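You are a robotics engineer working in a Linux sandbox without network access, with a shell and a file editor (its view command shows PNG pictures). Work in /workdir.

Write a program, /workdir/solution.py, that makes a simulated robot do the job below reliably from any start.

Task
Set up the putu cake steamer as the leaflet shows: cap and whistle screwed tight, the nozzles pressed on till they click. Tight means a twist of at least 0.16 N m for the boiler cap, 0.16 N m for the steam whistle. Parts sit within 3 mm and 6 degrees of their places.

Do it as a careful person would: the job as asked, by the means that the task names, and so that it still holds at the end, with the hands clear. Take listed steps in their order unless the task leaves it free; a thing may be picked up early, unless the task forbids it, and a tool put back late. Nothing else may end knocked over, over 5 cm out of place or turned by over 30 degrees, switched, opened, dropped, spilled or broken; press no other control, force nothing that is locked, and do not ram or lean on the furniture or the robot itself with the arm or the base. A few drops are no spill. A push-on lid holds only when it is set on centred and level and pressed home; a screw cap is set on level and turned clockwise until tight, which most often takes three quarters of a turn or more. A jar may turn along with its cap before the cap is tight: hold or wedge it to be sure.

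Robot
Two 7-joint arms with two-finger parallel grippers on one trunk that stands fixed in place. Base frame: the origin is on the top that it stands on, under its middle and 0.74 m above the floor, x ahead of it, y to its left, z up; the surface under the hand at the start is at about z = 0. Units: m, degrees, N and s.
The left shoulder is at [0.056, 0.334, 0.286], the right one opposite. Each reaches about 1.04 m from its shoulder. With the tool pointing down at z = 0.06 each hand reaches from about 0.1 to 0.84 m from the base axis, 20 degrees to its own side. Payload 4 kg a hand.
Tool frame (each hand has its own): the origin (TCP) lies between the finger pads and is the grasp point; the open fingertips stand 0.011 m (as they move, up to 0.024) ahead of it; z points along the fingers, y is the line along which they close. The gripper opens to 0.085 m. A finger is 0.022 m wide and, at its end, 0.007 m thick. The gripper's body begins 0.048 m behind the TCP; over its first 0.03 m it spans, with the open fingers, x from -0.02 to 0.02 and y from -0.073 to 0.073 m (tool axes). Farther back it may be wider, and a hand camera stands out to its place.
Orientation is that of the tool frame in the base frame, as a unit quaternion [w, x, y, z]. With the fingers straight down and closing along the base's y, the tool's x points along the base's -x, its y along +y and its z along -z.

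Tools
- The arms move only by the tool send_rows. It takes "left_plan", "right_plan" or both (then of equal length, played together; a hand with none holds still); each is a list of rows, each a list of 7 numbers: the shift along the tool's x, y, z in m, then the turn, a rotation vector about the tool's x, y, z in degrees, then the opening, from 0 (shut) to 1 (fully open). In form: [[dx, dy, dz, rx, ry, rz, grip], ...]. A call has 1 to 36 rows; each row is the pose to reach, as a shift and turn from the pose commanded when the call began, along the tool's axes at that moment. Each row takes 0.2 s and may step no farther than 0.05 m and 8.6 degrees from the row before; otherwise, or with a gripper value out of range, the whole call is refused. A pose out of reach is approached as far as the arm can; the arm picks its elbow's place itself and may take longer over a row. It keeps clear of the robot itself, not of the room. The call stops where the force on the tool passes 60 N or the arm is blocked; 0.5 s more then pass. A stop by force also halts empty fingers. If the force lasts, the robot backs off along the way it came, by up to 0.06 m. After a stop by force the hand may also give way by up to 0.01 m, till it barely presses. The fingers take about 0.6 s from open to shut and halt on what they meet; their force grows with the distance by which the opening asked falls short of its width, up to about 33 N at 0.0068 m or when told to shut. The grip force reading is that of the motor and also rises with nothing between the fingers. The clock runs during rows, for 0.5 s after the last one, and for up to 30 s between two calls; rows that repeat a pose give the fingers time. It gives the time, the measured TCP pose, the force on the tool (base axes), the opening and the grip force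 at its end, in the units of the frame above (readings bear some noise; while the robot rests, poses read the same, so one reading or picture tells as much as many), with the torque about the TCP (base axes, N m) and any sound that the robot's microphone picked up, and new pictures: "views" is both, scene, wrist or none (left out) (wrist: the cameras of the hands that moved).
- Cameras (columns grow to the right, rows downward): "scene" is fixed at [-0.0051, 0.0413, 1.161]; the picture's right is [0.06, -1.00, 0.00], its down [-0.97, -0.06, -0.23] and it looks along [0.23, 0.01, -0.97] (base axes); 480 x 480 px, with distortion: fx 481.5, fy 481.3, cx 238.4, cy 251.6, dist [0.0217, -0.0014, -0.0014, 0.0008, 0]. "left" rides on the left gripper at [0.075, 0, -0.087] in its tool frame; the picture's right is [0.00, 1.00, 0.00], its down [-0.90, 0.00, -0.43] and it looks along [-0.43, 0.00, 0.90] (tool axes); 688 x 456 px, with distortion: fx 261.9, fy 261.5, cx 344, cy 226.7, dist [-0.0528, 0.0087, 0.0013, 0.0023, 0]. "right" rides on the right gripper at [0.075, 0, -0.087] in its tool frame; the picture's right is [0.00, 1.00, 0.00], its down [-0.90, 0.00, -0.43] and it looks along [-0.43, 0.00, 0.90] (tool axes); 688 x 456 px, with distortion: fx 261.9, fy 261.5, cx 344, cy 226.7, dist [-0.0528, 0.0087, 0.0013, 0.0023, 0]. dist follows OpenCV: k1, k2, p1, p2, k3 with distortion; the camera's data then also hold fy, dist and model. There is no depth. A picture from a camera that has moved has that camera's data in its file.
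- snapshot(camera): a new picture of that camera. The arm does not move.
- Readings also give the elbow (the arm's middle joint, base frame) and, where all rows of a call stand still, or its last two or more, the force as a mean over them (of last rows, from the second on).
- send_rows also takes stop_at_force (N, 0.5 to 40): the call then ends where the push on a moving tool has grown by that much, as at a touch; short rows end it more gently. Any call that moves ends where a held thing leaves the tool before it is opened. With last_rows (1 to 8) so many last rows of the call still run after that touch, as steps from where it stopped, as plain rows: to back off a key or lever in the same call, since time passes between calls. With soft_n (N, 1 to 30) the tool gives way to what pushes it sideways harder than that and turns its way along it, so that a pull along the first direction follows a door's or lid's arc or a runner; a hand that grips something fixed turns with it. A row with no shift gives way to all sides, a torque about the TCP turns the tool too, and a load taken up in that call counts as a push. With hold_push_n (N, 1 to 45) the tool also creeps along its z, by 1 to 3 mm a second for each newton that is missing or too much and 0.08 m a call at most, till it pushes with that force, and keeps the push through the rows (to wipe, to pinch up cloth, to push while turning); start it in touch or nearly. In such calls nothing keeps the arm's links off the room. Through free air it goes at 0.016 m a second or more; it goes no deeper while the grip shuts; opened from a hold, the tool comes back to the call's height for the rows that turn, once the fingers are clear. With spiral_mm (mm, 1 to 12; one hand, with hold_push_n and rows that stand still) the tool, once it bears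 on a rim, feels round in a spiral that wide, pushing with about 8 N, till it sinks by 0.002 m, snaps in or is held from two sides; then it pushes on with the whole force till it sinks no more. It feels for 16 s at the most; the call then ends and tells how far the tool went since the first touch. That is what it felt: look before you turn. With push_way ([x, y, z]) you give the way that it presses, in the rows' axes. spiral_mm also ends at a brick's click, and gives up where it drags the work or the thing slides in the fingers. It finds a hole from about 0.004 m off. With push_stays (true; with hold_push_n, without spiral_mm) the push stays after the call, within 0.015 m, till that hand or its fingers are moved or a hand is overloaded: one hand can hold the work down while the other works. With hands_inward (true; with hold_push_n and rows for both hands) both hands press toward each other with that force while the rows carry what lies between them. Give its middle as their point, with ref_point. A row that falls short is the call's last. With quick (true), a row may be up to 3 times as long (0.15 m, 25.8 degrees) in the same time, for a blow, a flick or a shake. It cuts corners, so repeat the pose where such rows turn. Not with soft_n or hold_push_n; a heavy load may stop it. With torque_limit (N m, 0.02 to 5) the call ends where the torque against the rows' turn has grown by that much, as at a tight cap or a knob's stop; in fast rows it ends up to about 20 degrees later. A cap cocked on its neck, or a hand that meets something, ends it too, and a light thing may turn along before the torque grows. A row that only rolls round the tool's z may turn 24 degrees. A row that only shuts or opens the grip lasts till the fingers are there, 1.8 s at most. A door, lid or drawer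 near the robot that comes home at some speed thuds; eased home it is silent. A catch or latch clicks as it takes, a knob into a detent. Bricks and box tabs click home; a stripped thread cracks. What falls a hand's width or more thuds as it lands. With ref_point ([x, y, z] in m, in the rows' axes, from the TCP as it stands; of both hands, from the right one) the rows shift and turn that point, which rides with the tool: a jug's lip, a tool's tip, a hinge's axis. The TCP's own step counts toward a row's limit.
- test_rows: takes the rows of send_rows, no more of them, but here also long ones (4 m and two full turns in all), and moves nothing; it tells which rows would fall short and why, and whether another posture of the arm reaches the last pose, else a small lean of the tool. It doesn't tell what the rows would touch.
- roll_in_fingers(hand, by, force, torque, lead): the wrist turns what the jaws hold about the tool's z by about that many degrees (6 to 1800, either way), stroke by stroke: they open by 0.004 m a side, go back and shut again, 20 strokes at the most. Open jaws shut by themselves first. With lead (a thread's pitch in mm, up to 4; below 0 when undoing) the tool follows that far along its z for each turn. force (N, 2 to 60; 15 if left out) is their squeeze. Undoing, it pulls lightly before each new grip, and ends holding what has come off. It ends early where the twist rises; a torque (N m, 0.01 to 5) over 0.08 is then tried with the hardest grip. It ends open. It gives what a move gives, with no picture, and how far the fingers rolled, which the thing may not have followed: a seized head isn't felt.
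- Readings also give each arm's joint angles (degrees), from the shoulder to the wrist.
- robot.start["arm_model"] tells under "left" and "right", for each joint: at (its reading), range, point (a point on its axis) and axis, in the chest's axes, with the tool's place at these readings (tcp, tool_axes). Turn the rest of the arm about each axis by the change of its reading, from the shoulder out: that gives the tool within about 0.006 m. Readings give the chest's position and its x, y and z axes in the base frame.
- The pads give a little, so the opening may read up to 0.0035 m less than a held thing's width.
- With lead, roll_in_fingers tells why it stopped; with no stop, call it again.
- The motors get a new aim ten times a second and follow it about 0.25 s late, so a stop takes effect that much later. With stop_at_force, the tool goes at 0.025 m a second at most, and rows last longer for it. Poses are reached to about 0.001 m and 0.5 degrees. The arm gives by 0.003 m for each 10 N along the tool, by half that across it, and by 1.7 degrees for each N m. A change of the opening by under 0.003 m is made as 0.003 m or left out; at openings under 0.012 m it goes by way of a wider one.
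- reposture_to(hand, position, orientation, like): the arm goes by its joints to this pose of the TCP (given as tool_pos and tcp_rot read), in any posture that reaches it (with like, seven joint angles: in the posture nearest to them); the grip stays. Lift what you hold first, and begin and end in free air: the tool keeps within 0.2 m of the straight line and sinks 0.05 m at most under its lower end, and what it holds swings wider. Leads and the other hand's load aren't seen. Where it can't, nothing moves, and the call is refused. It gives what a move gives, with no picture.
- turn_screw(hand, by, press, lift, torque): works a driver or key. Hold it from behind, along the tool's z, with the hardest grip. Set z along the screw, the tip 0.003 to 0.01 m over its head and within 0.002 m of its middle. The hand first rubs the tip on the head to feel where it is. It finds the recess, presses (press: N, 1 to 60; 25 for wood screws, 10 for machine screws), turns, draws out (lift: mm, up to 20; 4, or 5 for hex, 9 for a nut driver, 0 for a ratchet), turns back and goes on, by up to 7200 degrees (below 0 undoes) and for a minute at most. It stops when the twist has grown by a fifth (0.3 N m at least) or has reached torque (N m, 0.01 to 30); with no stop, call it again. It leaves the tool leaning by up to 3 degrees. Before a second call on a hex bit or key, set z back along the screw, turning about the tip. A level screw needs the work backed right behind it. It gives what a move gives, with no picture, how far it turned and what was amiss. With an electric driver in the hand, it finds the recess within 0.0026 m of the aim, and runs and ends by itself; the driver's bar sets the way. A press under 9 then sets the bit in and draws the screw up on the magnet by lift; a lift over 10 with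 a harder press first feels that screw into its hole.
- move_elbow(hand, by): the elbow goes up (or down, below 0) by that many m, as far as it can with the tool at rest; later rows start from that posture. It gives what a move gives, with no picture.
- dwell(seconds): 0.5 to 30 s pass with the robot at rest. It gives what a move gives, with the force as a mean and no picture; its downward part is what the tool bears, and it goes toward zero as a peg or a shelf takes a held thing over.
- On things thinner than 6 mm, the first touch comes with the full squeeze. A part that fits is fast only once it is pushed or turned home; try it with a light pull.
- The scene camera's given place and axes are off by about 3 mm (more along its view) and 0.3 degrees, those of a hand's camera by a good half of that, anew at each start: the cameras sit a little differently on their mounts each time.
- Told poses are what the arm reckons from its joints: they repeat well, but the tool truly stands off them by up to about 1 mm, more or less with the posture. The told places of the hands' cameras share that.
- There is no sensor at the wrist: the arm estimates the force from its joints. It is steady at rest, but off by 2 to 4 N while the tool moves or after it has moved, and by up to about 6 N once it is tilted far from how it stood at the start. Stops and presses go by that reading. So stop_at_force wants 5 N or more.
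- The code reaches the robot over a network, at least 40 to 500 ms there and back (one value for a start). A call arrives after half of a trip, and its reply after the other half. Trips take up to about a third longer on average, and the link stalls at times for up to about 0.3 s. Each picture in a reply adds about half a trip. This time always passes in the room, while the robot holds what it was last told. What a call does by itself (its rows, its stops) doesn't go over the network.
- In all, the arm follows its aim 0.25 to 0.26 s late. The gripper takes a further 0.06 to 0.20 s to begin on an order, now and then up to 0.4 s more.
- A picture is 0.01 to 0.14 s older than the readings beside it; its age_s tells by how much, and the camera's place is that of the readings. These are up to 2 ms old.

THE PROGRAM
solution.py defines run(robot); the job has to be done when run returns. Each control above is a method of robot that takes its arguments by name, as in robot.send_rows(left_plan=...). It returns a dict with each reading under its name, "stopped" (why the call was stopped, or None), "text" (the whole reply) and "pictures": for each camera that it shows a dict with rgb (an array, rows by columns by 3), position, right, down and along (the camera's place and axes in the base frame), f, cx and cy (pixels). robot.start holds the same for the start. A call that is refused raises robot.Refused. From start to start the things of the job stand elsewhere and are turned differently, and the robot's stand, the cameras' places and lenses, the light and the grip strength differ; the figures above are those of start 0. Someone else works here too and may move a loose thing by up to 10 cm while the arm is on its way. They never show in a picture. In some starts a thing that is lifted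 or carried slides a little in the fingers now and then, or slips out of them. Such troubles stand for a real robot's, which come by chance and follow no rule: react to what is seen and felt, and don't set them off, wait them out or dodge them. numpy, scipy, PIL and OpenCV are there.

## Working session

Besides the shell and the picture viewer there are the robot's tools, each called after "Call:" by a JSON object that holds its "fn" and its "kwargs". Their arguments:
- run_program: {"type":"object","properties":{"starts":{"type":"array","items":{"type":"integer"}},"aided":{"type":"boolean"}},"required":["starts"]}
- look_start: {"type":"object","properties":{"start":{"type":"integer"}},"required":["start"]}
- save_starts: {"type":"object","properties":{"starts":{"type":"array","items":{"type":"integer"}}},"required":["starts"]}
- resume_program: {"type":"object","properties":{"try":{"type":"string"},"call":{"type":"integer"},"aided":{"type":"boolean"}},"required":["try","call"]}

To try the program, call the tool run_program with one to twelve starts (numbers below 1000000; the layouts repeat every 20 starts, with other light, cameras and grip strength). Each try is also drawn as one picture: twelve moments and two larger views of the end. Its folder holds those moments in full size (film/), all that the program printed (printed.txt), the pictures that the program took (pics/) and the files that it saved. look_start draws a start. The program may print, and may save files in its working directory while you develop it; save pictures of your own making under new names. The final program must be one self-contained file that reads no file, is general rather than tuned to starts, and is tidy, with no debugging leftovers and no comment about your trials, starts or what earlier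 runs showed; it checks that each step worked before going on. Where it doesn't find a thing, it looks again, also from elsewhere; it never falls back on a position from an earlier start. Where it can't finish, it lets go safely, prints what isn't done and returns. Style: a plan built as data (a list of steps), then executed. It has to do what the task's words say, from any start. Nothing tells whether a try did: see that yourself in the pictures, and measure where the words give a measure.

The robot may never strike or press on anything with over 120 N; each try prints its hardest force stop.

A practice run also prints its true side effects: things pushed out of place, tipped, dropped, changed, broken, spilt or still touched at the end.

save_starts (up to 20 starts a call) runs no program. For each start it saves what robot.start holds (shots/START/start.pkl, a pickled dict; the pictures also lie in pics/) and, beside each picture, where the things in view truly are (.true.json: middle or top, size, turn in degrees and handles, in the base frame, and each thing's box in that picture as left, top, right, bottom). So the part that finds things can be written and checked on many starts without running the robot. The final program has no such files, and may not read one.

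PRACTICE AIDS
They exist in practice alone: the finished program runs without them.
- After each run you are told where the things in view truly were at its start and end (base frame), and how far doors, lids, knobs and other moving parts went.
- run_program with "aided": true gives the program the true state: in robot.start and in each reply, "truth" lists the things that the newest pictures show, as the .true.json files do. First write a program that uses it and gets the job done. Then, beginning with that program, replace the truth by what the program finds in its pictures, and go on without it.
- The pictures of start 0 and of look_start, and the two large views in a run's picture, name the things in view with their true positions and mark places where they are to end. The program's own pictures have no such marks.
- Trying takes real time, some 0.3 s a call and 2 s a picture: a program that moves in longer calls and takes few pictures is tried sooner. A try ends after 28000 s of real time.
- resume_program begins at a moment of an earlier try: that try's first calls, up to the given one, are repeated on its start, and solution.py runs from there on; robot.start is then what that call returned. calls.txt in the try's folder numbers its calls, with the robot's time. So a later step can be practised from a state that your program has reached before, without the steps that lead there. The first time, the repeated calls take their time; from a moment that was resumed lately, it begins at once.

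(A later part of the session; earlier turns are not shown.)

```bash
cd /workdir/dev && cat m7_job.py
```

```text
# ---------------------------------------------------------------- the plan

@dataclass(eq=False)
class Step:
    """One part to fit. Heights are those of its base: when it is set on, and when it is fast."""
    kind: Kind
    socket: str
    fastening: str
    seat: float
    home: float

    def __str__(self):
        return f"{self.kind.name} on the {self.socket}"


STUBS = ["stub 1", "stub 2", "stub 3", "stub 4"]
PLAN = [
    Step(CAP, "neck", "thread", 0.128, 0.123),
    Step(WHISTLE, "stud", "thread", 0.124, 0.119),
    *[Step(NOZZLE, stub, "click", 0.115, 0.115) for stub in STUBS],
    *[Step(DISC, stub, "loose", 0.137, 0.137) for stub in STUBS],
    *[Step(GREEN_TUBE, stub, "loose", 0.137, 0.137) for stub in STUBS[0::2]],
    *[Step(YELLOW_TUBE, stub, "loose", 0.137, 0.137) for stub in STUBS[1::2]],
]
# Where the cameras go to look over the table, and to look further for what is still missing.
LOOKOUTS = [(0.37, 0.28, 0.38), (0.24, 0.27, 0.35), (0.33, -0.02, 0.38), (0.37, -0.28, 0.37), (0.21, -0.28, 0.34)]
FURTHER_LOOKOUTS = [(0.3, 0.4, 0.36), (0.16, 0.12, 0.36), (0.16, -0.12, 0.36), (0.25, -0.48, 0.34),
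                    (0.5, -0.1, 0.38), (0.52, -0.42, 0.36)]
BOILER_LOOKOUTS = [(0.3, y, 0.4) for y in (0.0, 0.15, -0.15)]
LOOKOUT_YAWS = (-35, -20, 0, 20, 35, 160, 180, 200)
SHELF = (0.0, 0.03, BOILER_TOP)     # free spot on the boiler where a part is put down for a new grip
# The twist that ends the screwing, stroke by stroke. A weak grip slips before it reaches the first figure,
# so later strokes ask for less, though still for more than "tight" needs.
TWISTS = [0.35] * 13 + [0.28] * 5 + [0.22] * 6
STROKE, PITCH_MM = 120, 1.7
CLICK_FORCE, PIN_FORCE, PULL_FORCE, DRAW_FORCE = 35, 40, 17, 5
LIFT, DRAW, PULL_SECONDS = 0.095, 0.03, 900
MOST_ACTIONS = 24


# ---------------------------------------------------------------- choosing how to take and to put

YAWS = np.arange(0, 360, 15)
LEANS = (0, 12, 24, 35, 45, 55, -14, -28)
LYING_LEANS = np.arange(-40, 65, 8)
COMFORTABLE, AWKWARD, REGRIP_COST, DRAW_COST = 7.0, 16.0, 6.0, 8.0


@dataclass
class Way:
    """A hand's way from a posture in free air to a pose at the work."""
    hand: Hand
    posture: np.ndarray
    position: np.ndarray
    frame: np.ndarray
    cost: float
    thing: Thing = None
    gap: float = None                   # the opening on the way, if the fingers are empty
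    shift: np.ndarray = None            # how far the thing is to be drawn, if it isn't to be gripped
    to_shelf: bool = False


def cheapest(ways):
    return min((way for way in ways if way), key=lambda way: way.cost, default=None)


def best_way(hand, options, poses, extra=0.0, **details):
    if len(options.which) == 0:
        return None
    costs = options.costs + extra + travel_cost(options.postures, hand.posture)
    for posture in hand.barred:
        costs += 5 * (np.abs(options.postures - posture).max(1) < 0.5)
    i = costs.argmin()
    if np.isinf(costs[i]):
        return None
    return Way(hand, options.postures[i], poses[0][options.which[i]], poses[1][options.which[i]], costs[i], **details)


def grip_width(thing):
    return 2 * thing.kind.solid.radius_at(thing.grip[0])


def grip_poses(thing, floor, leans):
    """Tool poses that hold the thing with the fingers closing square to its axis, and the lean of each."""
    (height, depth), width = thing.grip, grip_width(thing)
    yaws = YAWS if thing.stands else np.degrees(np.arctan2(thing.axis[1], thing.axis[0])) + np.array([0, 180])
    yaws, leans, rolls = (a.ravel() for a in np.meshgrid(yaws, leans, [0] if thing.stands else [0, -16, 16]))
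    frames, tip = axis_turns(thing.axis, np.radians(rolls)) @ tool_frame(yaws, leans), fingertip(width)
    on_pad = np.c_[-0.006 * np.clip(leans / 15, -1, 1), 0 * leans, np.full(len(leans), tip - depth)]
    positions = thing.origin + thing.axis * height - np.einsum("nij,nj->ni", frames, on_pad)
    corner = [0.011, (width + GRIP_PLAY) / 2 + 0.007]
    lowest = positions[:, 2] + tip * frames[:, 2, 2] - np.abs(frames[:, 2, :2]) @ corner
    return positions + np.outer(np.maximum(floor + 0.0015 - lowest, 0), UP), frames, leans


def held_pose(thing, position, frame):
    """The thing in the tool frame, once the fingers have centred it."""
    held = thing.seen_from(position, frame)
    axis = unit(held.axis * [1, 0, 1])
    return Thing(thing.kind, (held.origin + (held.axis - axis) * thing.grip[0]) * [1, 0, 1], axis)


def put_poses(held, spot, tilt, yaws):
    """Tool poses at which the held part rests on the spot with this tilt, and the lean of each."""
    poses = []
    for signed_tilt in {tilt, -tilt}:
        lean = (np.degrees(np.arctan2(held.axis[0], -held.axis[2])) + signed_tilt + 180) % 360 - 180
        frame = tool_frame(0, lean)
        frame = turn_between(frame @ held.axis, turn([0, 1, 0], signed_tilt) @ UP) @ frame
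        poses += [(turn(UP, yaw) @ frame, lean) for yaw in yaws]
    frames, leans = (np.array(a) for a in zip(*poses))
    return resting(held.kind, spot, tilt).middle - frames @ held.middle, frames, leans


def put_options(hand, held, width, step=None, shelf_tilt=None):
    """How the hand can put a held part on the step's socket or, with a tilt given, down on the shelf."""
    room, direct = hand.room, shelf_tilt is None
    spot = room.on_boiler(*SOCKETS[step.socket][1], step.seat) if direct else room.on_boiler(*SHELF)
    positions, frames, leans = put_poses(held, spot, shelf_tilt or 0, yaw_of(hand.frame) + YAWS)
    aside = np.cross(frames[:, :, 1], UP) * np.clip(0.04 + 0.0008 * leans, 0.01, 0.075)[:, None]
    above = UP * max(0.05, room.top() - spot[2] + 0.014)
    path = [(positions + offset, frames) for offset in (0, above / 2, above, above + aside)]
    options = hand.options(path, width + GRIP_PLAY, [step.socket] if direct else [])
    options.costs += (leans[options.which] / 45) ** 2 + (0 if direct else REGRIP_COST + shelf_tilt / 25)
    return options, (positions, frames)


def way_to_shelf(hand):
    return cheapest(best_way(hand, *put_options(hand, hand.held, hand.gap, shelf_tilt=tilt), to_shelf=True)
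                    for tilt in hand.held.kind.perches)


def way_to_put(hand, step):
    direct = best_way(hand, *put_options(hand, hand.held, hand.gap, step))
    if hand.unsure:
        return way_to_shelf(hand) or direct
    return direct if direct and direct.cost < COMFORTABLE else cheapest([direct, way_to_shelf(hand)])


def ways_to_take(hand, thing, step, shelf_tilts, failures):
    """The best grip for each lean, reckoned together with putting the part where it has to go."""
    width = grip_width(thing)
    positions, frames, leans = grip_poses(thing, thing.lowest, LEANS if thing.stands else LYING_LEANS)
    takes = hand.options([(positions + UP * rise, frames) for rise in (0, LIFT / 2, LIFT)], width + GRIP_PLAY, [thing])
    takes.costs += 5 * np.abs(frames[takes.which, 2, 1])
    if tray := hand.room.catching_tray(thing):      # gripped across the rim, it can't tip over it in a pull
        along_rim = tray[1][:, np.argmin(np.abs((thing.origin - tray[0]) @ tray[1])[:2] - TRAY_HALF)]
        takes.costs += 10 * (frames[takes.which, :, 1] @ along_rim) ** 2
    for position, frame in failures:
        alike = np.linalg.norm(positions - position, axis=1) < 0.02
        takes.costs += 4 * (alike & (np.abs(frames[:, :, 1] @ frame[:, 1]) > 0.9))[takes.which]
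    groups = np.array([np.round(np.arctan2(*(thing.axis @ frame)[[0, 2]]), 1) for frame in frames])
    groups = (leans if thing.stands else groups + 10 * leans)[takes.which]
    for group, tilt in product(np.unique(groups), shelf_tilts):
        chosen = groups == group
        first = takes.which[chosen][0]
        puts, _ = put_options(hand, held_pose(thing, positions[first], frames[first]), width, step, tilt)
        if len(puts.which):
            onward = (puts.costs + travel_cost(takes.postures[chosen][:, None], puts.postures)).min(1)
            options = Options(takes.which[chosen], takes.postures[chosen], takes.costs[chosen])
            yield best_way(hand, options, (positions, frames), onward + (leans[first] / 45) ** 2,
                           thing=thing, gap=width + GRIP_PLAY)


def way_to_take(hands, things, step, failures):
    best = None
    for shelf_tilts in ([None], step.kind.perches):
        for thing in things:
            best = cheapest([best] + [way for hand in hands
                                      for way in ways_to_take(hand, thing, step, shelf_tilts, failures)])
            if best and best.cost < COMFORTABLE:
                return best
    return best


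def way_to_turn(hands, thing, socket):
    """An upright grip on a part that sits on its thread, with room for a whole stroke."""
    positions, frames, _ = grip_poses(thing, 0, [0])
    path = [(positions, frames @ turn(UP, roll)) for roll in np.linspace(STROKE, 0, 7)]
    path.append((positions + UP * LIFT, frames))
    gap = grip_width(thing) + GRIP_PLAY
    return cheapest(best_way(hand, hand.options(path, gap, [socket]), (positions, frames), thing=thing, gap=gap)
                    for hand in hands)


def touch_poses(points, frames):
    """The places of the TCP at which the lowest edge of the shut fingertips is on the points."""
    edge = np.c_[-0.011 * np.sign(np.round(frames[:, 2, 0], 2)), np.tile([0, fingertip(0)], (len(frames), 1))]
    return points - np.einsum("nij,nj->ni", frames, edge)


def way_to_draw(hands, thing, step):
    """A way to lay the shut fingers on a flat or lying part and draw it to where it is easier to take."""
    if thing.stands and thing.kind not in (CAP, DISC):
        return None
    room, origin, ways = hands[0].room, thing.origin, []
    outline = np.vstack([thing.outline(thing.middle + UP), thing.outline(thing.middle - UP)])
    height = thing.kind.solid.height / 2 if thing.stands else thing.grip[0]
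    top = np.r_[(origin + thing.axis * height)[:2], outline[:, 2].max()]
    bulk = np.vstack([thing.middle + (outline - thing.middle) * share for share in (0.2, 0.5, 0.8)])
    frames = tool_frame(*(a.ravel() for a in np.meshgrid(YAWS[::2], (0, 15, -15, 30, 45))))
    poses = touch_poses(top, frames), frames
    for heading in range(0, 360, 45):
        shift = turn(UP, heading) @ [DRAW, 0, 0]
        jams = np.maximum(-room.distance(bulk + np.linspace(0, shift, 6)[:, None], [thing]), 0).mean(1)
        if jams.max() > jams[0] + 0.00002 or abs(room.floor(top + 1.5 * shift) - room.floor(top)) > 0.01:
            continue
        thing.origin = origin + shift
        take = way_to_take(hands, [thing], step, [])
        thing.origin = origin
        onward = take.cost if take else 60 + 100 * np.linalg.norm(top + shift - MAP_MIDDLE)
        path = [(poses[0] + offset, frames) for offset in (shift + UP * LIFT, shift, 0, UP * LIFT)]
        for hand in hands:
            options = hand.options(path, 0, [thing])
            lean = np.abs(frames[options.which, 2, 0])
            ways.append(best_way(hand, options, poses, DRAW_COST + onward + 3 * lean, thing=thing, gap=0, shift=shift))
    return cheapest(ways)


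def way_to_press(hand, thing, tray):
    """The best way to set the shut fingers on a tray so that it stays flat while a part is pulled off it."""
    spots, pulled = grid(0.03, 0.12, 0.12, 0), (thing.middle - tray[0]) @ tray[1]
    bearing = (PIN_FORCE * spots - PULL_FORCE * pulled) / (PIN_FORCE - PULL_FORCE)
    steady = (TRAY_HALF - np.abs(bearing[:, :2])).min(1)
    frames = tool_frame(*(a.ravel() for a in np.meshgrid(YAWS[::2], (0, 20, -20, 38))))
    spot, frame = (a.ravel() for a in np.meshgrid(np.flatnonzero(steady > 0), range(len(frames))))
    frames = frames[frame]
    positions = touch_poses(tray[0] + spots[spot] @ tray[1].T + UP * TRAY_FLOOR, frames)
    options = hand.options([(positions + UP * rise, frames) for rise in (0, LIFT)], 0)
    return best_way(hand, options, (positions, frames), 4 * np.exp(-steady[spot[options.which]] / 0.03))


def way_to_pin(hands, thing, step, tray):
    """A way to hold a tray down that leaves the other hand room to take a part off it."""
    plans = []
    for take in filter(None, (way for hand in hands for way in ways_to_take(hand, thing, step, [None], []))):
        hand = take.hand
        gripping = hand.arm.follow(take.posture[None], take.position[None], take.frame[None], 8)[0][0]
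        hand.post = np.vstack([hand.bulk(posture, grip_width(thing) + GRIP_PLAY) + [0, 0, 0, 0.02]
                               for posture in (take.posture, gripping)])
        pin = way_to_press(hand.other, thing, tray)
        hand.post = None
        if pin:
            plans.append(replace(pin, cost=pin.cost + take.cost))
    return cheapest(plans)


def eyes_over(point):
    return [point * [1, 1, 0] + offset for offset in ((0.03, 0, 0.33), (-0.05, 0.06, 0.37), (-0.03, -0.08, 0.4))]


def way_to_look(hands, eye, yaws):
    frames = tool_frame(*(a.ravel() for a in np.meshgrid(yaws, (8, 16, 25))))
    poses = np.asarray(eye) - frames @ CAMERA_IN_TOOL, frames
    return cheapest(best_way(hand, hand.options([poses], FULL_GAP), poses, 3.0 * (eye[1] * hand.arm.shoulder[1] < 0))
                    for hand in hands)


# ---------------------------------------------------------------- doing the job

class Job:
    def __init__(self, robot):
        self.robot, self.room = robot, Room()
        self.hands = [Hand(name, robot, self.room) for name in HANDS]
        self.hands[0].other, self.hands[1].other = self.hands[::-1]
        self.engaged = set()            # the steps whose part has clicked or been turned, and can't come off
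        self.tight = set()
        self.lost = []                  # parts that are no longer where they were
        self.failed_grips = []
        self.shaken = False             # whether something fell since the steamer was last looked over
        self.target, self.socket_offset = None, NOWHERE

    @property
    def holder(self):
        return next((hand for hand in self.hands if hand.held), None)

    def is_on(self, step):
        return any(kind is step.kind for kind, _ in self.room.stacks[step.socket])

    def is_done(self, step):
        return self.is_on(step) and (step.fastening != "thread" or step in self.tight)

    def expected(self, step, height):
        return Thing(step.kind, self.room.on_boiler(*SOCKETS[step.socket][1], height), UP)

    def sits(self, thing, step, height):
        """Whether the thing is upright on the step's socket, and no higher than that."""
        aside = np.hypot(*(thing.middle - self.expected(step, height).middle)[:2])
        return aside < 0.003 and step.home - 0.004 < thing.origin[2] < height + 0.004 and thing.tilt < 6

    # ------------------------------------------------------------ looking

    def views_from(self, eyes, yaws=YAWS):
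        """Takes a free hand's camera to one place after another; gives that hand and its view."""
        for eye in eyes:
            way = way_to_look([hand for hand in self.hands if not hand.held and hand.post is None], eye, yaws)
< truncated lines 297-423 >
...  fit = fit_edges(views, lambda values, _: [(shape, origin + np.r_[values, 0], frame)], [0.0006] * 2,
                        hidden=hidden, reaches=(2, 1.5, 1.5))
        self.socket_offset = np.r_[fit.values, 0] * (fit.support > 0.3)

    # ------------------------------------------------------------ searching

    def missing(self, kind):
        """How many parts of a kind are unaccounted for."""
        known = [thing.kind for thing in self.room.loose + [hand.held for hand in self.hands if hand.held]]
        return sum(step.kind is kind and not self.is_on(step) for step in PLAN) - known.count(kind)

    def lose(self, thing):
        """Notes that a part is no longer where it was."""
        if thing in self.room.loose:
            self.room.loose.remove(thing)
        self.lost.append(thing)

    def seek(self, kind):
        """The loose parts of a kind, after a search for whatever has been lost."""
        while self.lost:
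            thing = self.lost.pop()
            if self.missing(thing.kind) > 0:
                self.find(thing.kind, eyes_over(thing.middle) + LOOKOUTS + FURTHER_LOOKOUTS)
        if not any(thing.kind is kind for thing in self.room.loose):
            if not self.find(kind, BOILER_LOOKOUTS + FURTHER_LOOKOUTS + LOOKOUTS):
                raise Hopeless(f"no {kind.name} was found")
        return [thing for thing in self.room.loose if thing.kind is kind]

    def find(self, kind, eyes):
        """Looks from place to place for a part that isn't known: at rest, or else leaning on something."""
        views, refuted = [], []
        for _, view in self.views_from(eyes):
            views.append(view)
            guesses = guess_parts([view], self.room, kind, kind.rests, FLOORS) + self.seats(kind)
            if self.confirm(view, guesses, refuted):
                return True
        return any(self.confirm(view, guess_parts([view], self.room, kind, kind.any_tilt, ANY_FLOOR), refuted)
                   for view in views)

    def seats(self, kind):
        """A part of this kind as it would sit on each socket that is ready to take one."""
        ready = [next((step for step in PLAN if step.socket == socket and not self.is_on(step)), None)
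                 for socket in SOCKETS]
        return [replace(self.expected(step, step.seat), kind=kind) for step in ready
                if step and step.kind.solid is kind.solid]

    def confirm(self, view, guesses, refuted):
        """Takes a closer look at the best guesses of one view; one that is borne out joins the loose parts."""
        guesses = [guess for guess in guesses if not any(map(guess.overlaps, refuted))]
        for guess in real_parts([view], self.room, guesses, FAINT_LIKENESS)[:2]:
            kind, views = guess.kind, [view, *islice(self.views_of(guess.middle), 2)]
            floors = [floor for floor in ANY_FLOOR if abs(floor - guess.lowest) < 0.03]
            others = guess_parts(views[-1:], self.room, kind, kind.any_tilt, floors, guess.middle)
            if found := real_parts(views, self.room, [guess, *filter(guess.overlaps, others + self.seats(kind))]):
                self.room.loose.append(found[0])
                return True
            refuted.append(guess)
        return False

    # ------------------------------------------------------------ taking

    def approach(self, choose, observe, what):
        """Brings a hand to the start of the best way, looking and choosing anew until the choice stands."""
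        looked = None
        for _ in range(6):
            way = choose()
            if way is None:
                raise StepFailed(f"no hand can {what}")
            stands = looked and looked.hand is way.hand and np.linalg.norm(way.position - looked.position) < 0.02
            if way.gap is not None:
                way.hand.set_gap(way.gap)
            way.hand.other.rest()
            if not stands or np.abs(way.posture - way.hand.posture).max() > 4 * SAME_POSTURE:
                way.hand.travel(way.posture)
            if stands:
                return way
            observe(way)
            looked = way
        raise StepFailed(f"things kept moving while trying to {what}")

    def take(self, step):
        """Takes a part for the step. One that is caught on a tray's rim comes last, with the tray held."""
        things = self.seek(step.kind)
        for thing in things:
            if step.fastening != "click" and self.sits(thing, step, step.seat):
                self.room.loose.remove(thing)
                return self.room.stacks[step.socket].append((step.kind, step.seat))
        if all(map(self.room.catching_tray, things)):
            if pin := way_to_pin(self.hands, things[0], step, self.room.catching_tray(things[0])):
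                with self.tray_held(pin):
                    return self.take_with([pin.hand.other], step)
        return self.take_with(self.hands, step)

    @contextmanager
    def tray_held(self, pin):
        """One hand holds a tray down meanwhile."""
        hand = pin.hand
        hand.other.rest()
        hand.set_gap(0)
        hand.travel(pin.posture)
        try:
            hand.move(pin.position - UP * 0.004, pin.frame, 0.005, stop_at_force=8)
            hand.post = hand.bulk() + [0, 0, 0, 0.008]
            yield
        finally:
            hand.post = None
            hand.line_up(pin.position + UP * LIFT, pin.frame)

    def way_to_get(self, hands, step):
        """The best way to take a part for the step or, if the fingers have no room, to make room."""
        things, socket = self.seek(step.kind), self.expected(step, 0).origin
        things = ([thing for thing in things if self.room.floor(thing.middle) == BOILER_TOP]
                  or [thing for thing in things if not self.room.catching_tray(thing)] or things[:1])
        things.sort(key=lambda thing: (thing is not self.target, np.linalg.norm(thing.middle - socket)))
        take = way_to_take(hands, things, step, self.failed_grips)
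        if take and take.cost < AWKWARD:
            return take
        return cheapest([take] + [way_to_draw(hands, thing, step) for thing in things])

    def take_with(self, hands, step):
        """Grips and lifts a part or, if the fingers have no room round it, draws it to where they have."""
        def observe(way):
            self.target = way.thing
            self.review(way.hand.look(), way.thing)

        self.target = None
        way = self.approach(lambda: self.way_to_get(hands, step), observe, f"take the {step.kind.name}")
        if way.shift is None:
            self.reach_down(way)
            self.grip_and_lift(way)
        else:
            self.draw(way)

    def draw(self, way):
        """Lays the shut fingers lightly on a part and draws it along."""
        hand = way.hand
        hand.line_up(way.position + UP * 0.02, way.frame)
        if not hand.move(way.position - UP * 0.016, step=0.003, stop_at_force=5):
            hand.push(-UP, DRAW_FORCE, along=way.shift)
            way.thing.origin = way.thing.origin + way.shift
        hand.rise(LIFT)

    def reach_down(self, way):
        """Lowers the open fingers round a part, by feel."""
        hand = way.hand
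        hand.line_up(way.position + UP * LIFT, way.frame)
        for _ in range(2):
            hand.move(way.position, way.frame, 0.005, stop_at_force=8)
            if np.linalg.norm(hand.position - way.position) < 0.0035:
                return
        self.failed_grips.append((way.position, way.frame))
        hand.move(way.position + UP * LIFT)
        if way.thing in self.room.loose:
            self.lose(way.thing)
        raise StepFailed(f"something is in the way of the {way.thing.kind.name}")

    def grip_and_lift(self, way):
        hand, thing = way.hand, way.thing
        hand.set_gap(0)
        if not -0.004 < hand.gap - grip_width(thing) < 0.0018:
            self.failed_grips.append((way.position, way.frame))
            self.lose(thing)
            hand.set_gap(max(hand.gap + GRIP_PLAY / 2, way.gap))
            hand.rise(LIFT)
            raise StepFailed(f"the fingers missed the {thing.kind.name}")
        self.room.loose.remove(thing)
        hand.held, hand.unsure = held_pose(thing, hand.position, hand.frame), False
        hand.grip_view = hand.look()
        if hand.other.post is not None:
            self.ease_out(hand)
        hand.move(way.position + UP * LIFT, step=0.01)

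    def ease_out(self, hand):
        """Pulls gently and steadily on a part that is caught on the held tray, until it comes free."""
        free = hand.position[2] + 0.025
        hand.other.push(-UP, PIN_FORCE, push_stays=True)
        for _ in range(PULL_SECONDS // 20):
            hand.push(UP, PULL_FORCE)
            if hand.position[2] > free:
                return
            hand.call("dwell", seconds=20)
        hand.let_go()
        raise Hopeless("a part is stuck fast on its tray")

    # ------------------------------------------------------------ fitting

    def put(self, hand, step):
        """Puts the held part on its socket or, if this grip doesn't allow that, down for a new grip."""
        way = self.approach(lambda: way_to_put(hand, step), lambda _: self.aim(hand, step), f"put the {step}")
        if way.to_shelf:
            return self.put_down(way)
        position = way.position + self.socket_offset
        clear = position + UP * (hand.position[2] - position[2])
        hand.line_up(clear, way.frame)
        hand.line_up(position + UP * (self.room.top(step.socket) - step.seat + 0.006), way.frame)
        if not (self.press_on(hand, step) if step.fastening == "click" else self.set_on(hand, step, position)):
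            hand.unsure = True
            hand.move(clear)
            raise StepFailed(f"the {step} did not go home")
        hand.let_go()
        hand.rise(LIFT)
        self.room.stacks[step.socket].append((step.kind, step.seat))
        self.check(hand, step, step.seat)

    def put_down(self, way):
        """Sets the held part on the shelf, by feel."""
        hand = way.hand
        hand.line_up(np.r_[way.position[:2], hand.position[2]], way.frame)
        hand.line_up(way.position + UP * 0.045, way.frame)
        hand.move(way.position - UP * 0.012, step=0.002, stop_at_force=6)
        self.room.loose.append(hand.held.carried(way.position, way.frame))
        hand.let_go()
        hand.rise(LIFT)

    def set_on(self, hand, step, position):
        """Lowers the part over its socket; where it lands on the rim, it feels for the way in."""
        slack = min(0.004, (self.room.top(step.socket) - step.seat) / 2)
        hand.move(position - UP * 0.003, step=0.002, stop_at_force=6)
        if hand.position[2] > position[2] + slack:
            hand.push(-UP, 8, spiral_mm=4)
        return abs(hand.position[2] - position[2]) < slack + 0.001

    def press_on(self, hand, step):
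        """Presses the part over its socket, feeling for the way in; tells whether it clicked."""
        hand.heard = ""
        hand.push(-UP, CLICK_FORCE, spiral_mm=4)
        if "snap" in hand.heard or "click" in hand.heard:
            self.engaged.add(step)
        return step in self.engaged

    def tighten(self, step):
        """Takes the part upright and turns it, stroke by stroke, until it bears the twist."""
        def choose():
            return way_to_turn(self.hands, self.target, step.socket)

        def observe(way):
            seen = self.check(way.hand, step, step.seat)
            self.target = Thing(step.kind, np.r_[seen.origin[:2], step.seat], UP)

        self.target = self.expected(step, step.seat)
        way = self.approach(choose, observe, f"turn the {step}")
        hand, lowest = way.hand, way.position[2] + step.home - step.seat
        self.reach_down(way)
        self.engaged.add(step)
        for twist in TWISTS:
            reply = hand.call("roll_in_fingers", hand=hand.name, by=STROKE, force=30, torque=twist, lead=PITCH_MM)
            hand.opening = min(hand.gap / FULL_GAP, 1.0)
            if reply["stopped"]:
                break
            hand.move(np.r_[way.position[:2], max(hand.position[2], lowest)], way.frame)
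        hand.rise(LIFT)
        if "twist" not in (reply["stopped"] or ""):
            raise StepFailed(f"the {step} did not get tight")
        self.room.stacks[step.socket][-1] = (step.kind, step.home)
        self.check(hand, step, step.home)
        self.tight.add(step)

    # ------------------------------------------------------------ following the plan

    def carry_out(self, step):
        """Does what the step still needs until it is done, and mends what goes wrong on the way."""
        for hand in self.hands:
            hand.barred.clear()
        setbacks = 0
        for _ in range(MOST_ACTIONS):
            try:
                if setbacks >= 3 and not self.holder:
                    setbacks = 0
                    self.look_again(step.kind)
                elif self.is_on(step):
                    self.tighten(step)
                elif self.holder:
                    self.put(self.holder, step)
                else:
                    self.take(step)
            except Dropped as drop:
                print(f"{drop}; looking for it")
                self.shaken = True
                self.lose(drop.thing)
                drop.hand.withdraw(grip_width(drop.thing) + GRIP_PLAY)
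            except Hopeless:
                raise
            except StepFailed as trouble:
                print(f"{trouble}; trying again")
                setbacks += 1
            if self.is_done(step):
                return
        raise Hopeless(f"the {step} keeps failing")

    def steps_left(self):
        return [step for step in PLAN if not self.is_done(step)]

    def follow_plan(self):
        """Carries out the steps in their order; one whose part has been knocked off comes again."""
        for _ in range(2 * len(PLAN)):
            if self.steps_left():
                self.carry_out(self.steps_left()[0])
                if self.shaken or not self.steps_left():
                    self.look_over()

    def stand_clear(self):
        """Puts down what is still held and folds both arms away."""
        if hand := self.holder:
            with suppress(StepFailed):
                if way := way_to_shelf(hand):
                    hand.travel(way.posture)
                    self.put_down(way)
        if hand := self.holder:
            with suppress(StepFailed):
                hand.rise(-hand.position[2], step=0.005, stop_at_force=6)
                hand.let_go()
                hand.rise(LIFT)
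        for hand in self.hands:
            with suppress(StepFailed):
                hand.rest()


def run(robot):
    job = Job(robot)
    try:
        job.survey()
        job.follow_plan()
    except StepFailed as trouble:
        print(f"Giving up: {trouble}.")
    job.stand_clear()
    left = job.steps_left()
    print("Not done: " + "; ".join(map(str, left)) if left else "The steamer is set up.")
```

```bash
cd /workdir/dev && sed -n 292,428p m7_job.py
```

```text
    def views_from(self, eyes, yaws=YAWS):
        """Takes a free hand's camera to one place after another; gives that hand and its view."""
        for eye in eyes:
            way = way_to_look([hand for hand in self.hands if not hand.held and hand.post is None], eye, yaws)
            if way is None:
                continue
            try:
                way.hand.set_gap(FULL_GAP)
                way.hand.travel(way.posture)
            except Dropped:
                raise
            except StepFailed:
                continue
            yield way.hand, way.hand.look()

    def views_of(self, point, hand=None):
        """Views of a point: first the given hand's from where it is, then new ones from above."""
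        if hand:
            yield hand.look()
        yield from (view for _, view in self.views_from(eyes_over(point)))

    def survey(self):
        """Looks over the table, calibrates the cameras and finds what stands on it."""
        start = self.robot.start
        shots = [(hand, View(start["pictures"][hand.name], hand.gap, hand.mount)) for hand in self.hands
                 if hand.name in start["pictures"]]
        shots += self.views_from(LOOKOUTS, LOOKOUT_YAWS)
        for hand in self.hands:
            own = [view for shooter, view in shots if shooter is hand and view.gap > FULL_GAP - 0.002]
            hand.mount = find_mount(own) if own else hand.mount
        views, room = [view for _, view in shots], self.room
        room.leaflet = find_leaflet(views) or room.leaflet
        for name, normal, stretch in (("left", LEVEL[1], (0.05, 0.42)), ("back", LEVEL[0], (-0.4, 0.0))):
            room.walls[name] = find_wall(views, normal, stretch) or room.walls[name]
        self.seek_boiler(views)
        room.trays = find_trays(views, room)
        for kind in sorted(dict.fromkeys(step.kind for step in PLAN), key=lambda kind: -kind.solid.height):
            guesses = guess_parts(views, room, kind, kind.rests[:1])
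            room.loose += real_parts(views, room, guesses)[:self.missing(kind)]

    def look_again(self, kind):
        """Finds the trays anew, and has the loose parts of a kind looked for anew."""
        room = self.room
        trays = find_trays([view for _, view in self.views_from(LOOKOUTS, LOOKOUT_YAWS)], room)
        room.trays = max(trays, room.trays, key=len)
        for thing in [thing for thing in room.loose if thing.kind is kind]:
            self.lose(thing)

    def seek_boiler(self, views):
        further = self.views_from(BOILER_LOOKOUTS + FURTHER_LOOKOUTS, LOOKOUT_YAWS)
        while not (pose := find_boiler(views, self.room)):
            if not (shot := next(further, None)):
                raise Hopeless("the boiler was not found")
            views = views[-2:] + [shot[1]]
        self.room.boiler = pose

    def follow_boiler(self, views, hidden=None):
        """Brings the boiler's pose up to date; tells whether the views show it at all."""
        pose, fit = fit_boiler(views, self.room, *self.room.boiler, hidden)
        if fit.support * min(1.0, fit.count / 50) < BOILER_SUPPORT:
            pose = find_boiler(views, self.room)
        if pose:
            self.room.boiler = pose
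        return pose is not None

    def review(self, view, target):
        """Brings the loose parts up to date with a view, for someone may have moved them."""
        room = self.room
        for thing in sorted(room.loose, key=lambda thing: thing is not target):
            hidden = room.hider([thing])
            if not shows(view, thing, hidden):
                continue
            seen, likeness = examine([view], thing, hidden, expected=True)
            if likeness > LIKENESS:
                if thing is target:
                    seen = settled(view, room, right_way_round(view, seen, hidden), hidden)
                    thing.origin, thing.axis = seen.origin, seen.axis
                continue
            room.loose.remove(thing)
            moved = real_parts([view], room, guess_parts([view], room, thing.kind, thing.kind.rests))[:1]
            room.loose += moved or [thing]
            if thing is target and not moved:
                self.lose(thing)

    def check(self, hand, step, height):
        """Makes sure by pictures that the part sits on its socket; if not, it counts as lost."""
        for view in self.views_of(self.expected(step, height).middle, hand):
            self.follow_boiler([view])
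            hidden = self.room.hider([step.socket])
            seen, likeness = examine([view], self.expected(step, height), hidden, (0.002, 0.002, 0.001, 3, 3, 1),
                                     search=0, expected=True)
            if likeness > LIKENESS and self.sits(right_way_round(view, seen, hidden), step, height):
                return seen
        if step not in self.engaged:
            self.room.stacks[step.socket].pop()
            self.lose(self.expected(step, height))
        raise StepFailed(f"the {step} is not in its place")

    def look_over(self):
        """Checks that no part has been knocked off the steamer."""
        self.shaken = False
        hand = next(self.views_from(eyes_over(self.room.boiler[0])), [None])[0]
        for socket in SOCKETS:
            fitted = [step for step in PLAN if step.socket == socket and self.is_on(step)]
            if fitted and fitted[-1].fastening == "loose":
                with suppress(StepFailed):
                    self.check(hand, fitted[-1], fitted[-1].home)

    def aim(self, hand, step):
        """Looks whether the held part has slid, and measures the socket that it is to go on."""
        views, held = [hand.look()], hand.held
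        hand.unsure |= has_slid(hand.grip_view, views[0], held)

        def hidden(view, points):
            return hidden_by([held.carried(view.tcp, view.tool).body], view, points)

        def socket_shown():
            shape, origin, frame = self.room.fittings(step.socket)[-1]
            whole = len(shape.edges((views[-1].eye - origin) @ frame)[0])
            return len(visible_edges(views[-1], shape, origin, frame, hidden)[0]) > 0.7 * whole

        if not socket_shown():
            inward = np.sign((self.room.boiler[0] - hand.position) @ hand.frame[:, 1])
            hand.move(hand.position + hand.frame[:, 1] * inward * 0.04 + UP * 0.01)
            views.append(hand.look())
        self.socket_offset = NOWHERE
        if not self.follow_boiler(views, hidden):
            hand.rise(0.08)
            return self.seek_boiler([hand.look()])
        shape, origin, frame = self.room.fittings(step.socket)[-1]
        fit = fit_edges(views, lambda values, _: [(shape, origin + np.r_[values, 0], frame)], [0.0006] * 2,
                        hidden=hidden, reaches=(2, 1.5, 1.5))
        self.socket_offset = np.r_[fit.values, 0] * (fit.support > 0.3)

    # ------------------------------------------------------------ searching
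```

```bash
cd /workdir/dev && cat m5_room.py
```

```text
# ---------------------------------------------------------------- what is known of the room

LEVEL = np.eye(3)
NOWHERE = np.zeros(3)
CAMERA_POST = Box((-0.3, -0.075, 0), (0.065, 0.075, 0.14)), Box((-0.4, -0.05, 0), (0.04, 0.05, 1.2))


def wall_body(normal, offset):
    return Box((offset, -2, 0), (offset + 1, 2, 2)), NOWHERE, turn_between([1.0, 0, 0], normal)


class Room:
    """Everything that an arm must keep clear of, as bodies: (shape, origin, frame)."""

    def __init__(self):
        self.boiler = None              # its origin and frame, once it is found
        self.trays = []                 # origin and frame of each
        self.loose = []                 # parts that lie about
        self.stacks = {socket: [] for socket in SOCKETS}    # the fitted parts: (kind, height)
        # Until they are seen, the walls and the leaflet are taken to stand right beside the work.
        self.walls = {"left": wall_body([0, 1.0, 0], 0.47), "back": wall_body([1.0, 0, 0], 0.66)}
        self.leaflet = LEAFLET_BOARD, np.array([0.42, 0.3, 0]), LEAFLET_SLOPE

    def on_boiler(self, x, y, z):
        return self.boiler[0] + self.boiler[1] @ [x, y, z]

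    def fittings(self, socket, boiler=None):
        """The bodies at one socket of the boiler, from the lowest up."""
        origin, frame = boiler or self.boiler
        solid, place = SOCKETS[socket]
        layers = [(solid, BOILER_TOP)] + [(kind.solid, height) for kind, height in self.stacks[socket]]
        return [(shape, origin + frame @ [*place, height], frame) for shape, height in layers]

    def top(self, *sockets):
        """The height of the tallest body at these sockets, or at any."""
        return max(origin[2] + shape.height
                   for socket in sockets or SOCKETS for shape, origin, _ in self.fittings(socket))

    def bodies(self, without=()):
        bodies = [self.leaflet, *self.walls.values()] + [(box, NOWHERE, LEVEL) for box in CAMERA_POST]
        bodies += [(wall, *tray) for tray in self.trays for wall in TRAY_WALLS]
        bodies += [thing.body for thing in self.loose if thing not in without]
        if self.boiler is None:
            return bodies + [(Box((0, -0.35, 0), (0.6, 0.35, 0.2)), NOWHERE, LEVEL)]
        bodies += [(box, *self.boiler) for box in BOILER_BOXES]
        return bodies + [body for socket in SOCKETS if socket not in without for body in self.fittings(socket)]

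    def distance(self, points, without=()):
        """How far the points are from the nearest body; the table itself is left out."""
        return body_distance(points, self.bodies(without))

    def has_space(self, thing):
        """Whether the thing could be there without being inside something else."""
        others = [body for body in self.bodies() if body[0] not in TRAY_WALLS]
        return body_distance(thing.middle + UP * 0.003, others) > min(thing.kind.solid.radius, 0.012) / 2

    def floor(self, point):
        """The height of what a part at this point would rest on."""
        if self.boiler and (np.abs((point - self.boiler[0]) @ self.boiler[1]) < BOILER_BOXES[0].half)[:2].all():
            return BOILER_TOP
        on_tray = any((np.abs((point - origin) @ frame)[:2] < TRAY_HALF).all() for origin, frame in self.trays)
        return TRAY_FLOOR if on_tray else 0.0

    def catching_tray(self, thing):
        """The tray on whose rim the thing's foot sits, and may be caught, or None."""
        for origin, frame in self.trays:
            foot = (thing.origin + thing.axis * 0.005 - origin) @ frame
            from_rim = abs(outside(*np.abs(foot[:2]) - TRAY_HALF + 0.02) - 0.017)
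            if from_rim < thing.kind.solid.radius_at(0.005) - 0.002 and thing.lowest < 0.024:
                return origin, frame
        return None

    def hider(self, without=(), extra=()):
        """A test of which points the room's bodies hide from a view."""
        bodies = self.bodies(without) + list(extra)
        return lambda view, points: hidden_by(bodies, view, points)


def body_distance(points, bodies):
    return np.min([shape.distance((points - origin) @ frame) for shape, origin, frame in bodies], 0)


def hidden_by(bodies, view, points):
    if not bodies:
        return np.zeros(len(points), bool)
    shares = np.linspace(0.15, 0.9, 26)[:, None] ** 2
    return (body_distance(points[:, None] + (view.eye - points)[:, None] * shares, bodies) < -0.0005).any(1)


# ---------------------------------------------------------------- finding things in pictures

MAP_STEP, MAP_MIDDLE = 0.002, np.array([0.34, 0.04, 0.0])
MAP = (MAP_MIDDLE + grid(MAP_STEP, 0.44, 0.72, 0)).reshape(441, 721, 3)
MAP_TURNS = 8
BOILER_SUPPORT, LIKENESS, FAINT_LIKENESS = 0.3, 0.33, 0.24
FLOORS = (0.002, BOILER_TOP)        # the table or a tray, and the boiler's top
ANY_FLOOR = FLOORS + (0.018, BOILER_TOP + 0.022)


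def hue_and_depth(colours):
    """The hue (0 is yellow, 90 red) and how far from grey each colour is, whatever its brightness."""
    red, green, blue = np.moveaxis(np.log(colours + 4), -1, 0)
    return np.degrees(np.arctan2(red - green, green - blue)), np.hypot(red - green, green - blue)


def edge_maps(view, height, near=None):
    """Over a level plane: the evidence of edges in each direction, and where the view shows the plane."""
    points = MAP + UP * height
    seen = np.linalg.norm((points - view.eye)[..., :2], axis=2) < (view.eye[2] - height) * np.tan(np.radians(52))
    if near is not None:
        seen &= np.linalg.norm((points - near)[..., :2], axis=2) < 0.065
    seen[seen] = view.sees(points[seen])
    pixels = view.project(points[seen])
    along_x, along_y = (view.project(points[seen] + step) - pixels for step in 1e-4 * LEVEL[:2])
    maps = np.zeros((MAP_TURNS + 1, *seen.shape), np.float32)
    for i, a in enumerate(np.arange(MAP_TURNS) * np.pi / MAP_TURNS):
        along = unit(along_x * np.cos(a) + along_y * np.sin(a))
        maps[i][seen] = view.evidence(pixels, along[:, ::-1] * [-1, 1])
    maps[-1] = seen
    return maps


def match(maps, points, tangents, least_seen):
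    """For each place on the map: the mean evidence along a flat pattern of edges laid there."""
    offsets = np.round(points[:, :2] / MAP_STEP).astype(int)
    turns = np.round(np.arctan2(tangents[:, 1], tangents[:, 0]) / np.pi * MAP_TURNS).astype(int) % MAP_TURNS
    x, y, width, height = cv2.boundingRect((maps[-1] > 0).astype(np.uint8))
    pad = np.abs(offsets).max()
    padded = np.pad(maps[:, y:y + height, x:x + width], ((0, 0), (pad, pad), (pad, pad)))
    evidence, seen = np.zeros((2, height, width), np.float32)
    for (i, j), k in zip(offsets + pad, turns):
        evidence += padded[k, i:i + height, j:j + width]
        seen += padded[-1, i:i + height, j:j + width]
    scores = np.zeros(maps.shape[1:], np.float32)
    scores[y:y + height, x:x + width] = evidence / np.maximum(seen, least_seen * len(points))
    return scores


def best_matches(maps, pattern, headings, least_seen, count, apart):
    """The places and headings at which the pattern fits the map best, with their scores."""
    points, tangents = pattern
    scores = np.array([match(maps, points @ turn(UP, a).T, tangents @ turn(UP, a).T, least_seen) for a in headings])
    best = scores.max(0)
    peaks = np.argwhere((best == ndimage.maximum_filter(best, int(apart / MAP_STEP))) & (best > 0.1))
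    peaks = peaks[np.argsort(-best[tuple(peaks.T)])[:count]]
    return [(MAP[i, j], headings[scores[:, i, j].argmax()], best[i, j]) for i, j in peaks]


def fit_pose(views, bodies, origin, frame, spread, **options):
    """Fits the level shift, the rise and the turn of an upright rig; bodies(origin, frame) lists its shapes."""
    def pose(values):
        return origin + values[:3], turn(UP, values[3]) @ frame

    fit = fit_edges(views, lambda values, _: bodies(*pose(values)), spread, **options)
    return pose(fit.values), fit


def fit_thing(views, thing, spread, hidden=None, reaches=(2.5, 2, 1.5)):
    fit = fit_edges(views, lambda values, _: [thing.nudged(values).body], spread, reaches=reaches, hidden=hidden)
    return thing.nudged(fit.values), fit


def face_ring(view, thing, radius, count):
    """The points and tangents of a circle on that end of the thing which is turned to the view."""
    (first, second), a = square_to(thing.axis), np.arange(count)[:, None] * 2 * np.pi / count
    centre = thing.origin + thing.axis * thing.kind.solid.height * (thing.axis @ (view.eye - thing.middle) > 0)
    return centre + radius * (first * np.cos(a) + second * np.sin(a)), second * np.cos(a) - first * np.sin(a)


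def shades(view, points):
    return np.log(view.colours(points).mean(-1) + 4)


def sieve_holes(view, disc):
    """How clearly the disc's face shows the twelve holes that only its top has; they are sure from 1 on."""
    shifts = grid(0.001, 0.001, 0.001) @ np.array(square_to(disc.axis))
    round_face = shades(view, face_ring(view, disc, 0.0092, 72)[0] + shifts[:, None])
    return np.abs(np.fft.rfft(round_face)[:, 12]).max() / 36 / 0.05


def appearance(view, thing, hidden):
    """From 0 to 1: how much the thing's place looks like its kind, and how much of it the view shows.

    That goes by colour. Bare steel mirrors any colour, so a disc is known by its holes instead.
    """
    points = thing.skin(view.eye)
    shown = view.sees(points) & ~hidden(view, points)
    if not shown.any():
        return 0.0, 0.0
    if hues := thing.kind.hues:
        hue, depth = hue_and_depth(view.colours(points[shown]))
        right = (depth - 0.1) / 0.22 * (hue > hues[0]) * (hue < hues[1])
    else:
        face, bore = (shades(view, face_ring(view, thing, radius, 12)[0]) for radius in (0.0064, 0.0012))
        right = max((np.percentile(face, 25) - bore.min() - 0.15) / 0.35, sieve_holes(view, thing) - 1)
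    return float(np.clip(right, 0, 1).mean()), float(shown.mean())


def right_way_round(view, thing, hidden):
    """The cap or disc, turned over if a near view shows the other one of its faces; any other part as it is."""
    towards = view.eye - thing.middle
    if thing.kind not in (CAP, DISC) or np.linalg.norm(towards) > 0.3 or abs(unit(towards) @ thing.axis) < 0.65:
        return thing
    points, tangents = face_ring(view, thing, 0.016 if thing.kind is CAP else 0.011, 48)
    if not (view.sees(points) & ~hidden(view, points)).all():
        return thing
    if thing.kind is CAP:
        shows_top = view.evidence(view.project(points), view.normals(points, tangents)).mean() < 0.4
    else:
        shows_top = sieve_holes(view, thing) > 0.6
    return thing if shows_top == (towards @ thing.axis > 0) else thing.turned_over()


def has_slid(before, after, held):
    """Whether a held part's edges lie elsewhere in one view of the hand's camera than in an earlier one."""
    thing, reach = held.carried(before.tcp, before.tool), 14
    mask = np.zeros(before.open.shape, np.uint8)
    for pixel in before.project(np.vstack([thing.outline(before.eye), thing.skin(before.eye)])):
        cv2.circle(mask, np.round(pixel).astype(int).tolist(), 4, 1, -1)
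    x, y, width, height = cv2.boundingRect(mask)
    pattern = (before.grain() * mask[..., None])[y:y + height, x:x + width]
    around = np.pad(after.grain(), ((reach, reach), (reach, reach), (0, 0)))
    scores = cv2.matchTemplate(around[y:y + height + 2 * reach, x:x + width + 2 * reach], pattern, cv2.TM_CCORR)
    unmoved = scores[reach - 3:reach + 4, reach - 3:reach + 4].max()
    return unmoved < max(0.25 * (pattern ** 2).sum(), scores.max())


def glimpses(view, room, kind, tilt, floor, near):
    """Places where the view seems to show a part of this kind at rest with this tilt: (score, thing)."""
    solid, origin, frame = resting(kind, UP * floor, tilt).body
    points, tangents = solid.edges((UP * 100 - origin) @ frame)
    points, tangents = origin + points @ frame.T, tangents @ frame.T
    flat = np.abs(tangents[:, 2]) < 0.7
    if tilt % 180 == 0:
        flat &= points[:, 2] > np.median(points[:, 2]) - 0.004
    maps = edge_maps(view, np.median(points[flat, 2]), near)
    headings = np.arange(0, 360, 12) if tilt % 180 else [0]
    hidden = room.hider()
    for place, heading, score in best_matches(maps, (points[flat], tangents[flat]), headings, 0.8, 40, 0.012):
        under = room.floor(place)
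        thing = resting(kind, place + UP * (floor if floor > under + 0.01 else under), tilt, heading)
        if score > 0.3 and -0.01 < floor - under < 0.05 and room.has_space(thing):
            alike, shown = appearance(view, thing, hidden)
            if alike > 0.35 and shown > 0.5:
                yield score * alike, thing


def guess_parts(views, room, kind, tilts, floors=FLOORS[:1], near=None):
    """The likeliest glimpses of parts of one kind that the room doesn't hold yet, for each tilt and floor."""
    guesses = []
    for tilt, floor in product(tilts, floors):
        seen, kept = [glimpse for view in views for glimpse in glimpses(view, room, kind, tilt, floor, near)], []
        for _, thing in sorted(seen, key=lambda glimpse: -glimpse[0]):
            if all(np.linalg.norm(thing.origin - other.origin) > 0.008 for other in kept):
                kept.append(thing)
        guesses += kept[:12 if len(tilts) * len(floors) < 7 else 3]
    return guesses


def shows(view, thing, hidden):
    return angle_between(view.eye - thing.middle, UP) < 52 and appearance(view, thing, hidden)[1] > 0.5


def examine(views, thing, hidden, spread=(0.002, 0.002, 0.001, 1.5, 1.5, 4), search=0.005, expected=False):
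    """Fits the thing in the views that show it well; gives it back with its likeness, from 0 to 1.

    Where the thing is expected to be there, its colour counts for less, as shade changes it.
    """
    views = [view for view in views if shows(view, thing, hidden)]
    if not views:
        return thing, 0.0
    guesses = []
    for heading in (0,) if thing.stands else (-6, 0, 6):
        turned = thing.nudged(np.r_[NOWHERE, UP * heading])
        shift, score = best_shift(views, lambda _: [turned.body], grid(0.001, search, search, 0), hidden)
        guesses.append((score, turned.nudged(np.r_[shift, NOWHERE])))
    thing, fit = fit_thing(views, max(guesses, key=lambda guess: guess[0])[1], spread, hidden)
    alike = np.mean([appearance(view, thing, hidden)[0] for view in views])
    return thing, fit.support * (0.75 + 0.25 * alike if expected else alike)


def real_parts(views, room, guesses, least=LIKENESS):
    """Those of the guesses that the views bear out, the likeliest first."""
    hidden, parts = room.hider(), []
    for thing, likeness in sorted((examine(views, guess, hidden) for guess in guesses), key=lambda found: -found[1]):
        if likeness > least and not any(thing.overlaps(other) for other in parts):
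            parts.append(thing)
    return parts


def settled(view, room, thing, hidden):
    """The thing, fitted again as at rest on its floor, unless the view shows that it leans on something."""
    tilt = min(thing.kind.rests + thing.kind.perches + (180,), key=lambda rest: abs(rest - thing.tilt))
    floor, heading = room.floor(thing.middle), np.degrees(np.arctan2(thing.axis[1], thing.axis[0]))
    if abs(thing.lowest - floor) > 0.006 or abs(thing.tilt - tilt) > 10 or room.catching_tray(thing):
        return thing
    flat = resting(thing.kind, [*thing.middle[:2], floor], tilt, heading)
    flat, flat_fit = fit_thing([view], flat, (0.002, 0.002, 0.00003, 0.05, 0.05, 3), hidden)
    _, free_fit = fit_thing([view], thing, (0.001, 0.001, 0.001, 1, 1, 1), hidden)
    return flat if flat_fit.support > 0.8 * free_fit.support else thing


def boiler_marks(room, origin, frame):
    """The topmost body at each socket of a boiler that stands so."""
    return [room.fittings(socket, (origin, frame))[-1] for socket in SOCKETS]


def fit_boiler(views, room, origin, frame, hidden=None):
    """The boiler's pose near the given one, by what stands on its top, and how well that fits."""
    shift, _ = best_shift(views, lambda _: boiler_marks(room, origin, frame), grid(0.001, 0.006, 0.006, 0), hidden)
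    return fit_pose(views, lambda o, f: boiler_marks(room, o, f), (origin + shift) * [1, 1, 0], frame,
                    [0.002, 0.002, 0.0002, 0.8], hidden=hidden)


def find_boiler(views, room):
    """The boiler's origin and frame, or None."""
    maps = sum(edge_maps(view, BOILER_RIM.points[0, 2]) for view in views)
    pattern, best, best_pose = (BOILER_RIM.points, BOILER_RIM.tangents), BOILER_SUPPORT, None
    for place, heading, _ in best_matches(maps, pattern, np.arange(0, 180, 3), 0.7, 5, 0.03):
        (origin, frame), _ = fit_pose(views, lambda o, f: [(BOILER_RIM, o, f)], place, turn(UP, heading),
                                      [0.004, 0.004, 0.0005, 2])
        for way_round in (0, 180):
            pose, fit = fit_boiler(views, room, origin, turn(UP, way_round) @ frame)
            whole = sum(len(shape.edges(UP)[0]) for shape, _, _ in boiler_marks(room, *pose))
            score = fit.support * min(1.0, fit.count / (0.8 * whole))
            if score > best:
                best, best_pose = score, pose
    return best_pose


def find_trays(views, room):
    maps = sum(edge_maps(view, TRAY_RIM.points[0, 2]) for view in views)
    matches = best_matches(maps, (TRAY_RIM.points, TRAY_RIM.tangents), np.arange(-24, 25, 2), 1.0, 2, 0.4)
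    return [fit_pose(views, lambda o, f: [(TRAY_RIM, o, f)], place, turn(UP, heading), [0.003, 0.003, 0.0003, 1],
                     hidden=room.hider())[0] for place, heading, score in matches if score > 0.55]


def find_leaflet(views):
    """The body of the leaflet that leans at the back of the table, or None."""
    origins, found = np.array([0.5, 0.25, 0]) + grid(0.004, 0.12, 0.36, 0), []
    for heading in range(-8, 9, 2):
        frame = turn(UP, heading) @ LEAFLET_SLOPE
        points, tangents = LEAFLET_RIM.points @ frame.T, LEAFLET_RIM.tangents @ frame.T
        total, seen = np.zeros((2, len(origins)))
        for view in views:
            pixels = view.project(points + origins[:, None])
            shown = view.sample(view.open, pixels)
            total += (view.evidence(pixels, view.normals(points + origins.mean(0), tangents)) * shown).sum(1)
            seen += shown.sum(1)
        scores = total / (seen + 20)
        found.append((scores.max(), origins[scores.argmax()], frame))
    score, origin, frame = max(found, key=lambda f: f[0])
    return (LEAFLET_BOARD, origin, frame) if score > 0.5 else None


def find_wall(views, normal, stretch):
    """The body of the green wall at which the table ends in this direction, or None."""
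    offsets = np.arange(0.4, 0.9, 0.002)
    points = offsets[:, None, None] * normal + np.linspace(*stretch, 30)[:, None] * normal[[1, 0, 2]]
    green, seen = np.zeros((2, len(offsets)))
    for view in views:
        shown = view.sees(points)
        hue, depth = hue_and_depth(view.colours(points))
        green += (shown & (hue < -12) & (hue > -60) & (depth > 0.8)).sum(1)
        seen += shown.sum(1)
    share = green / np.maximum(seen, 1)
    step = np.convolve(share, np.r_[np.ones(10), -np.ones(10)] / 10, "valid")
    return wall_body(normal, offsets[step.argmax() + 10] - 0.003) if step.max() > 0.4 else None
```

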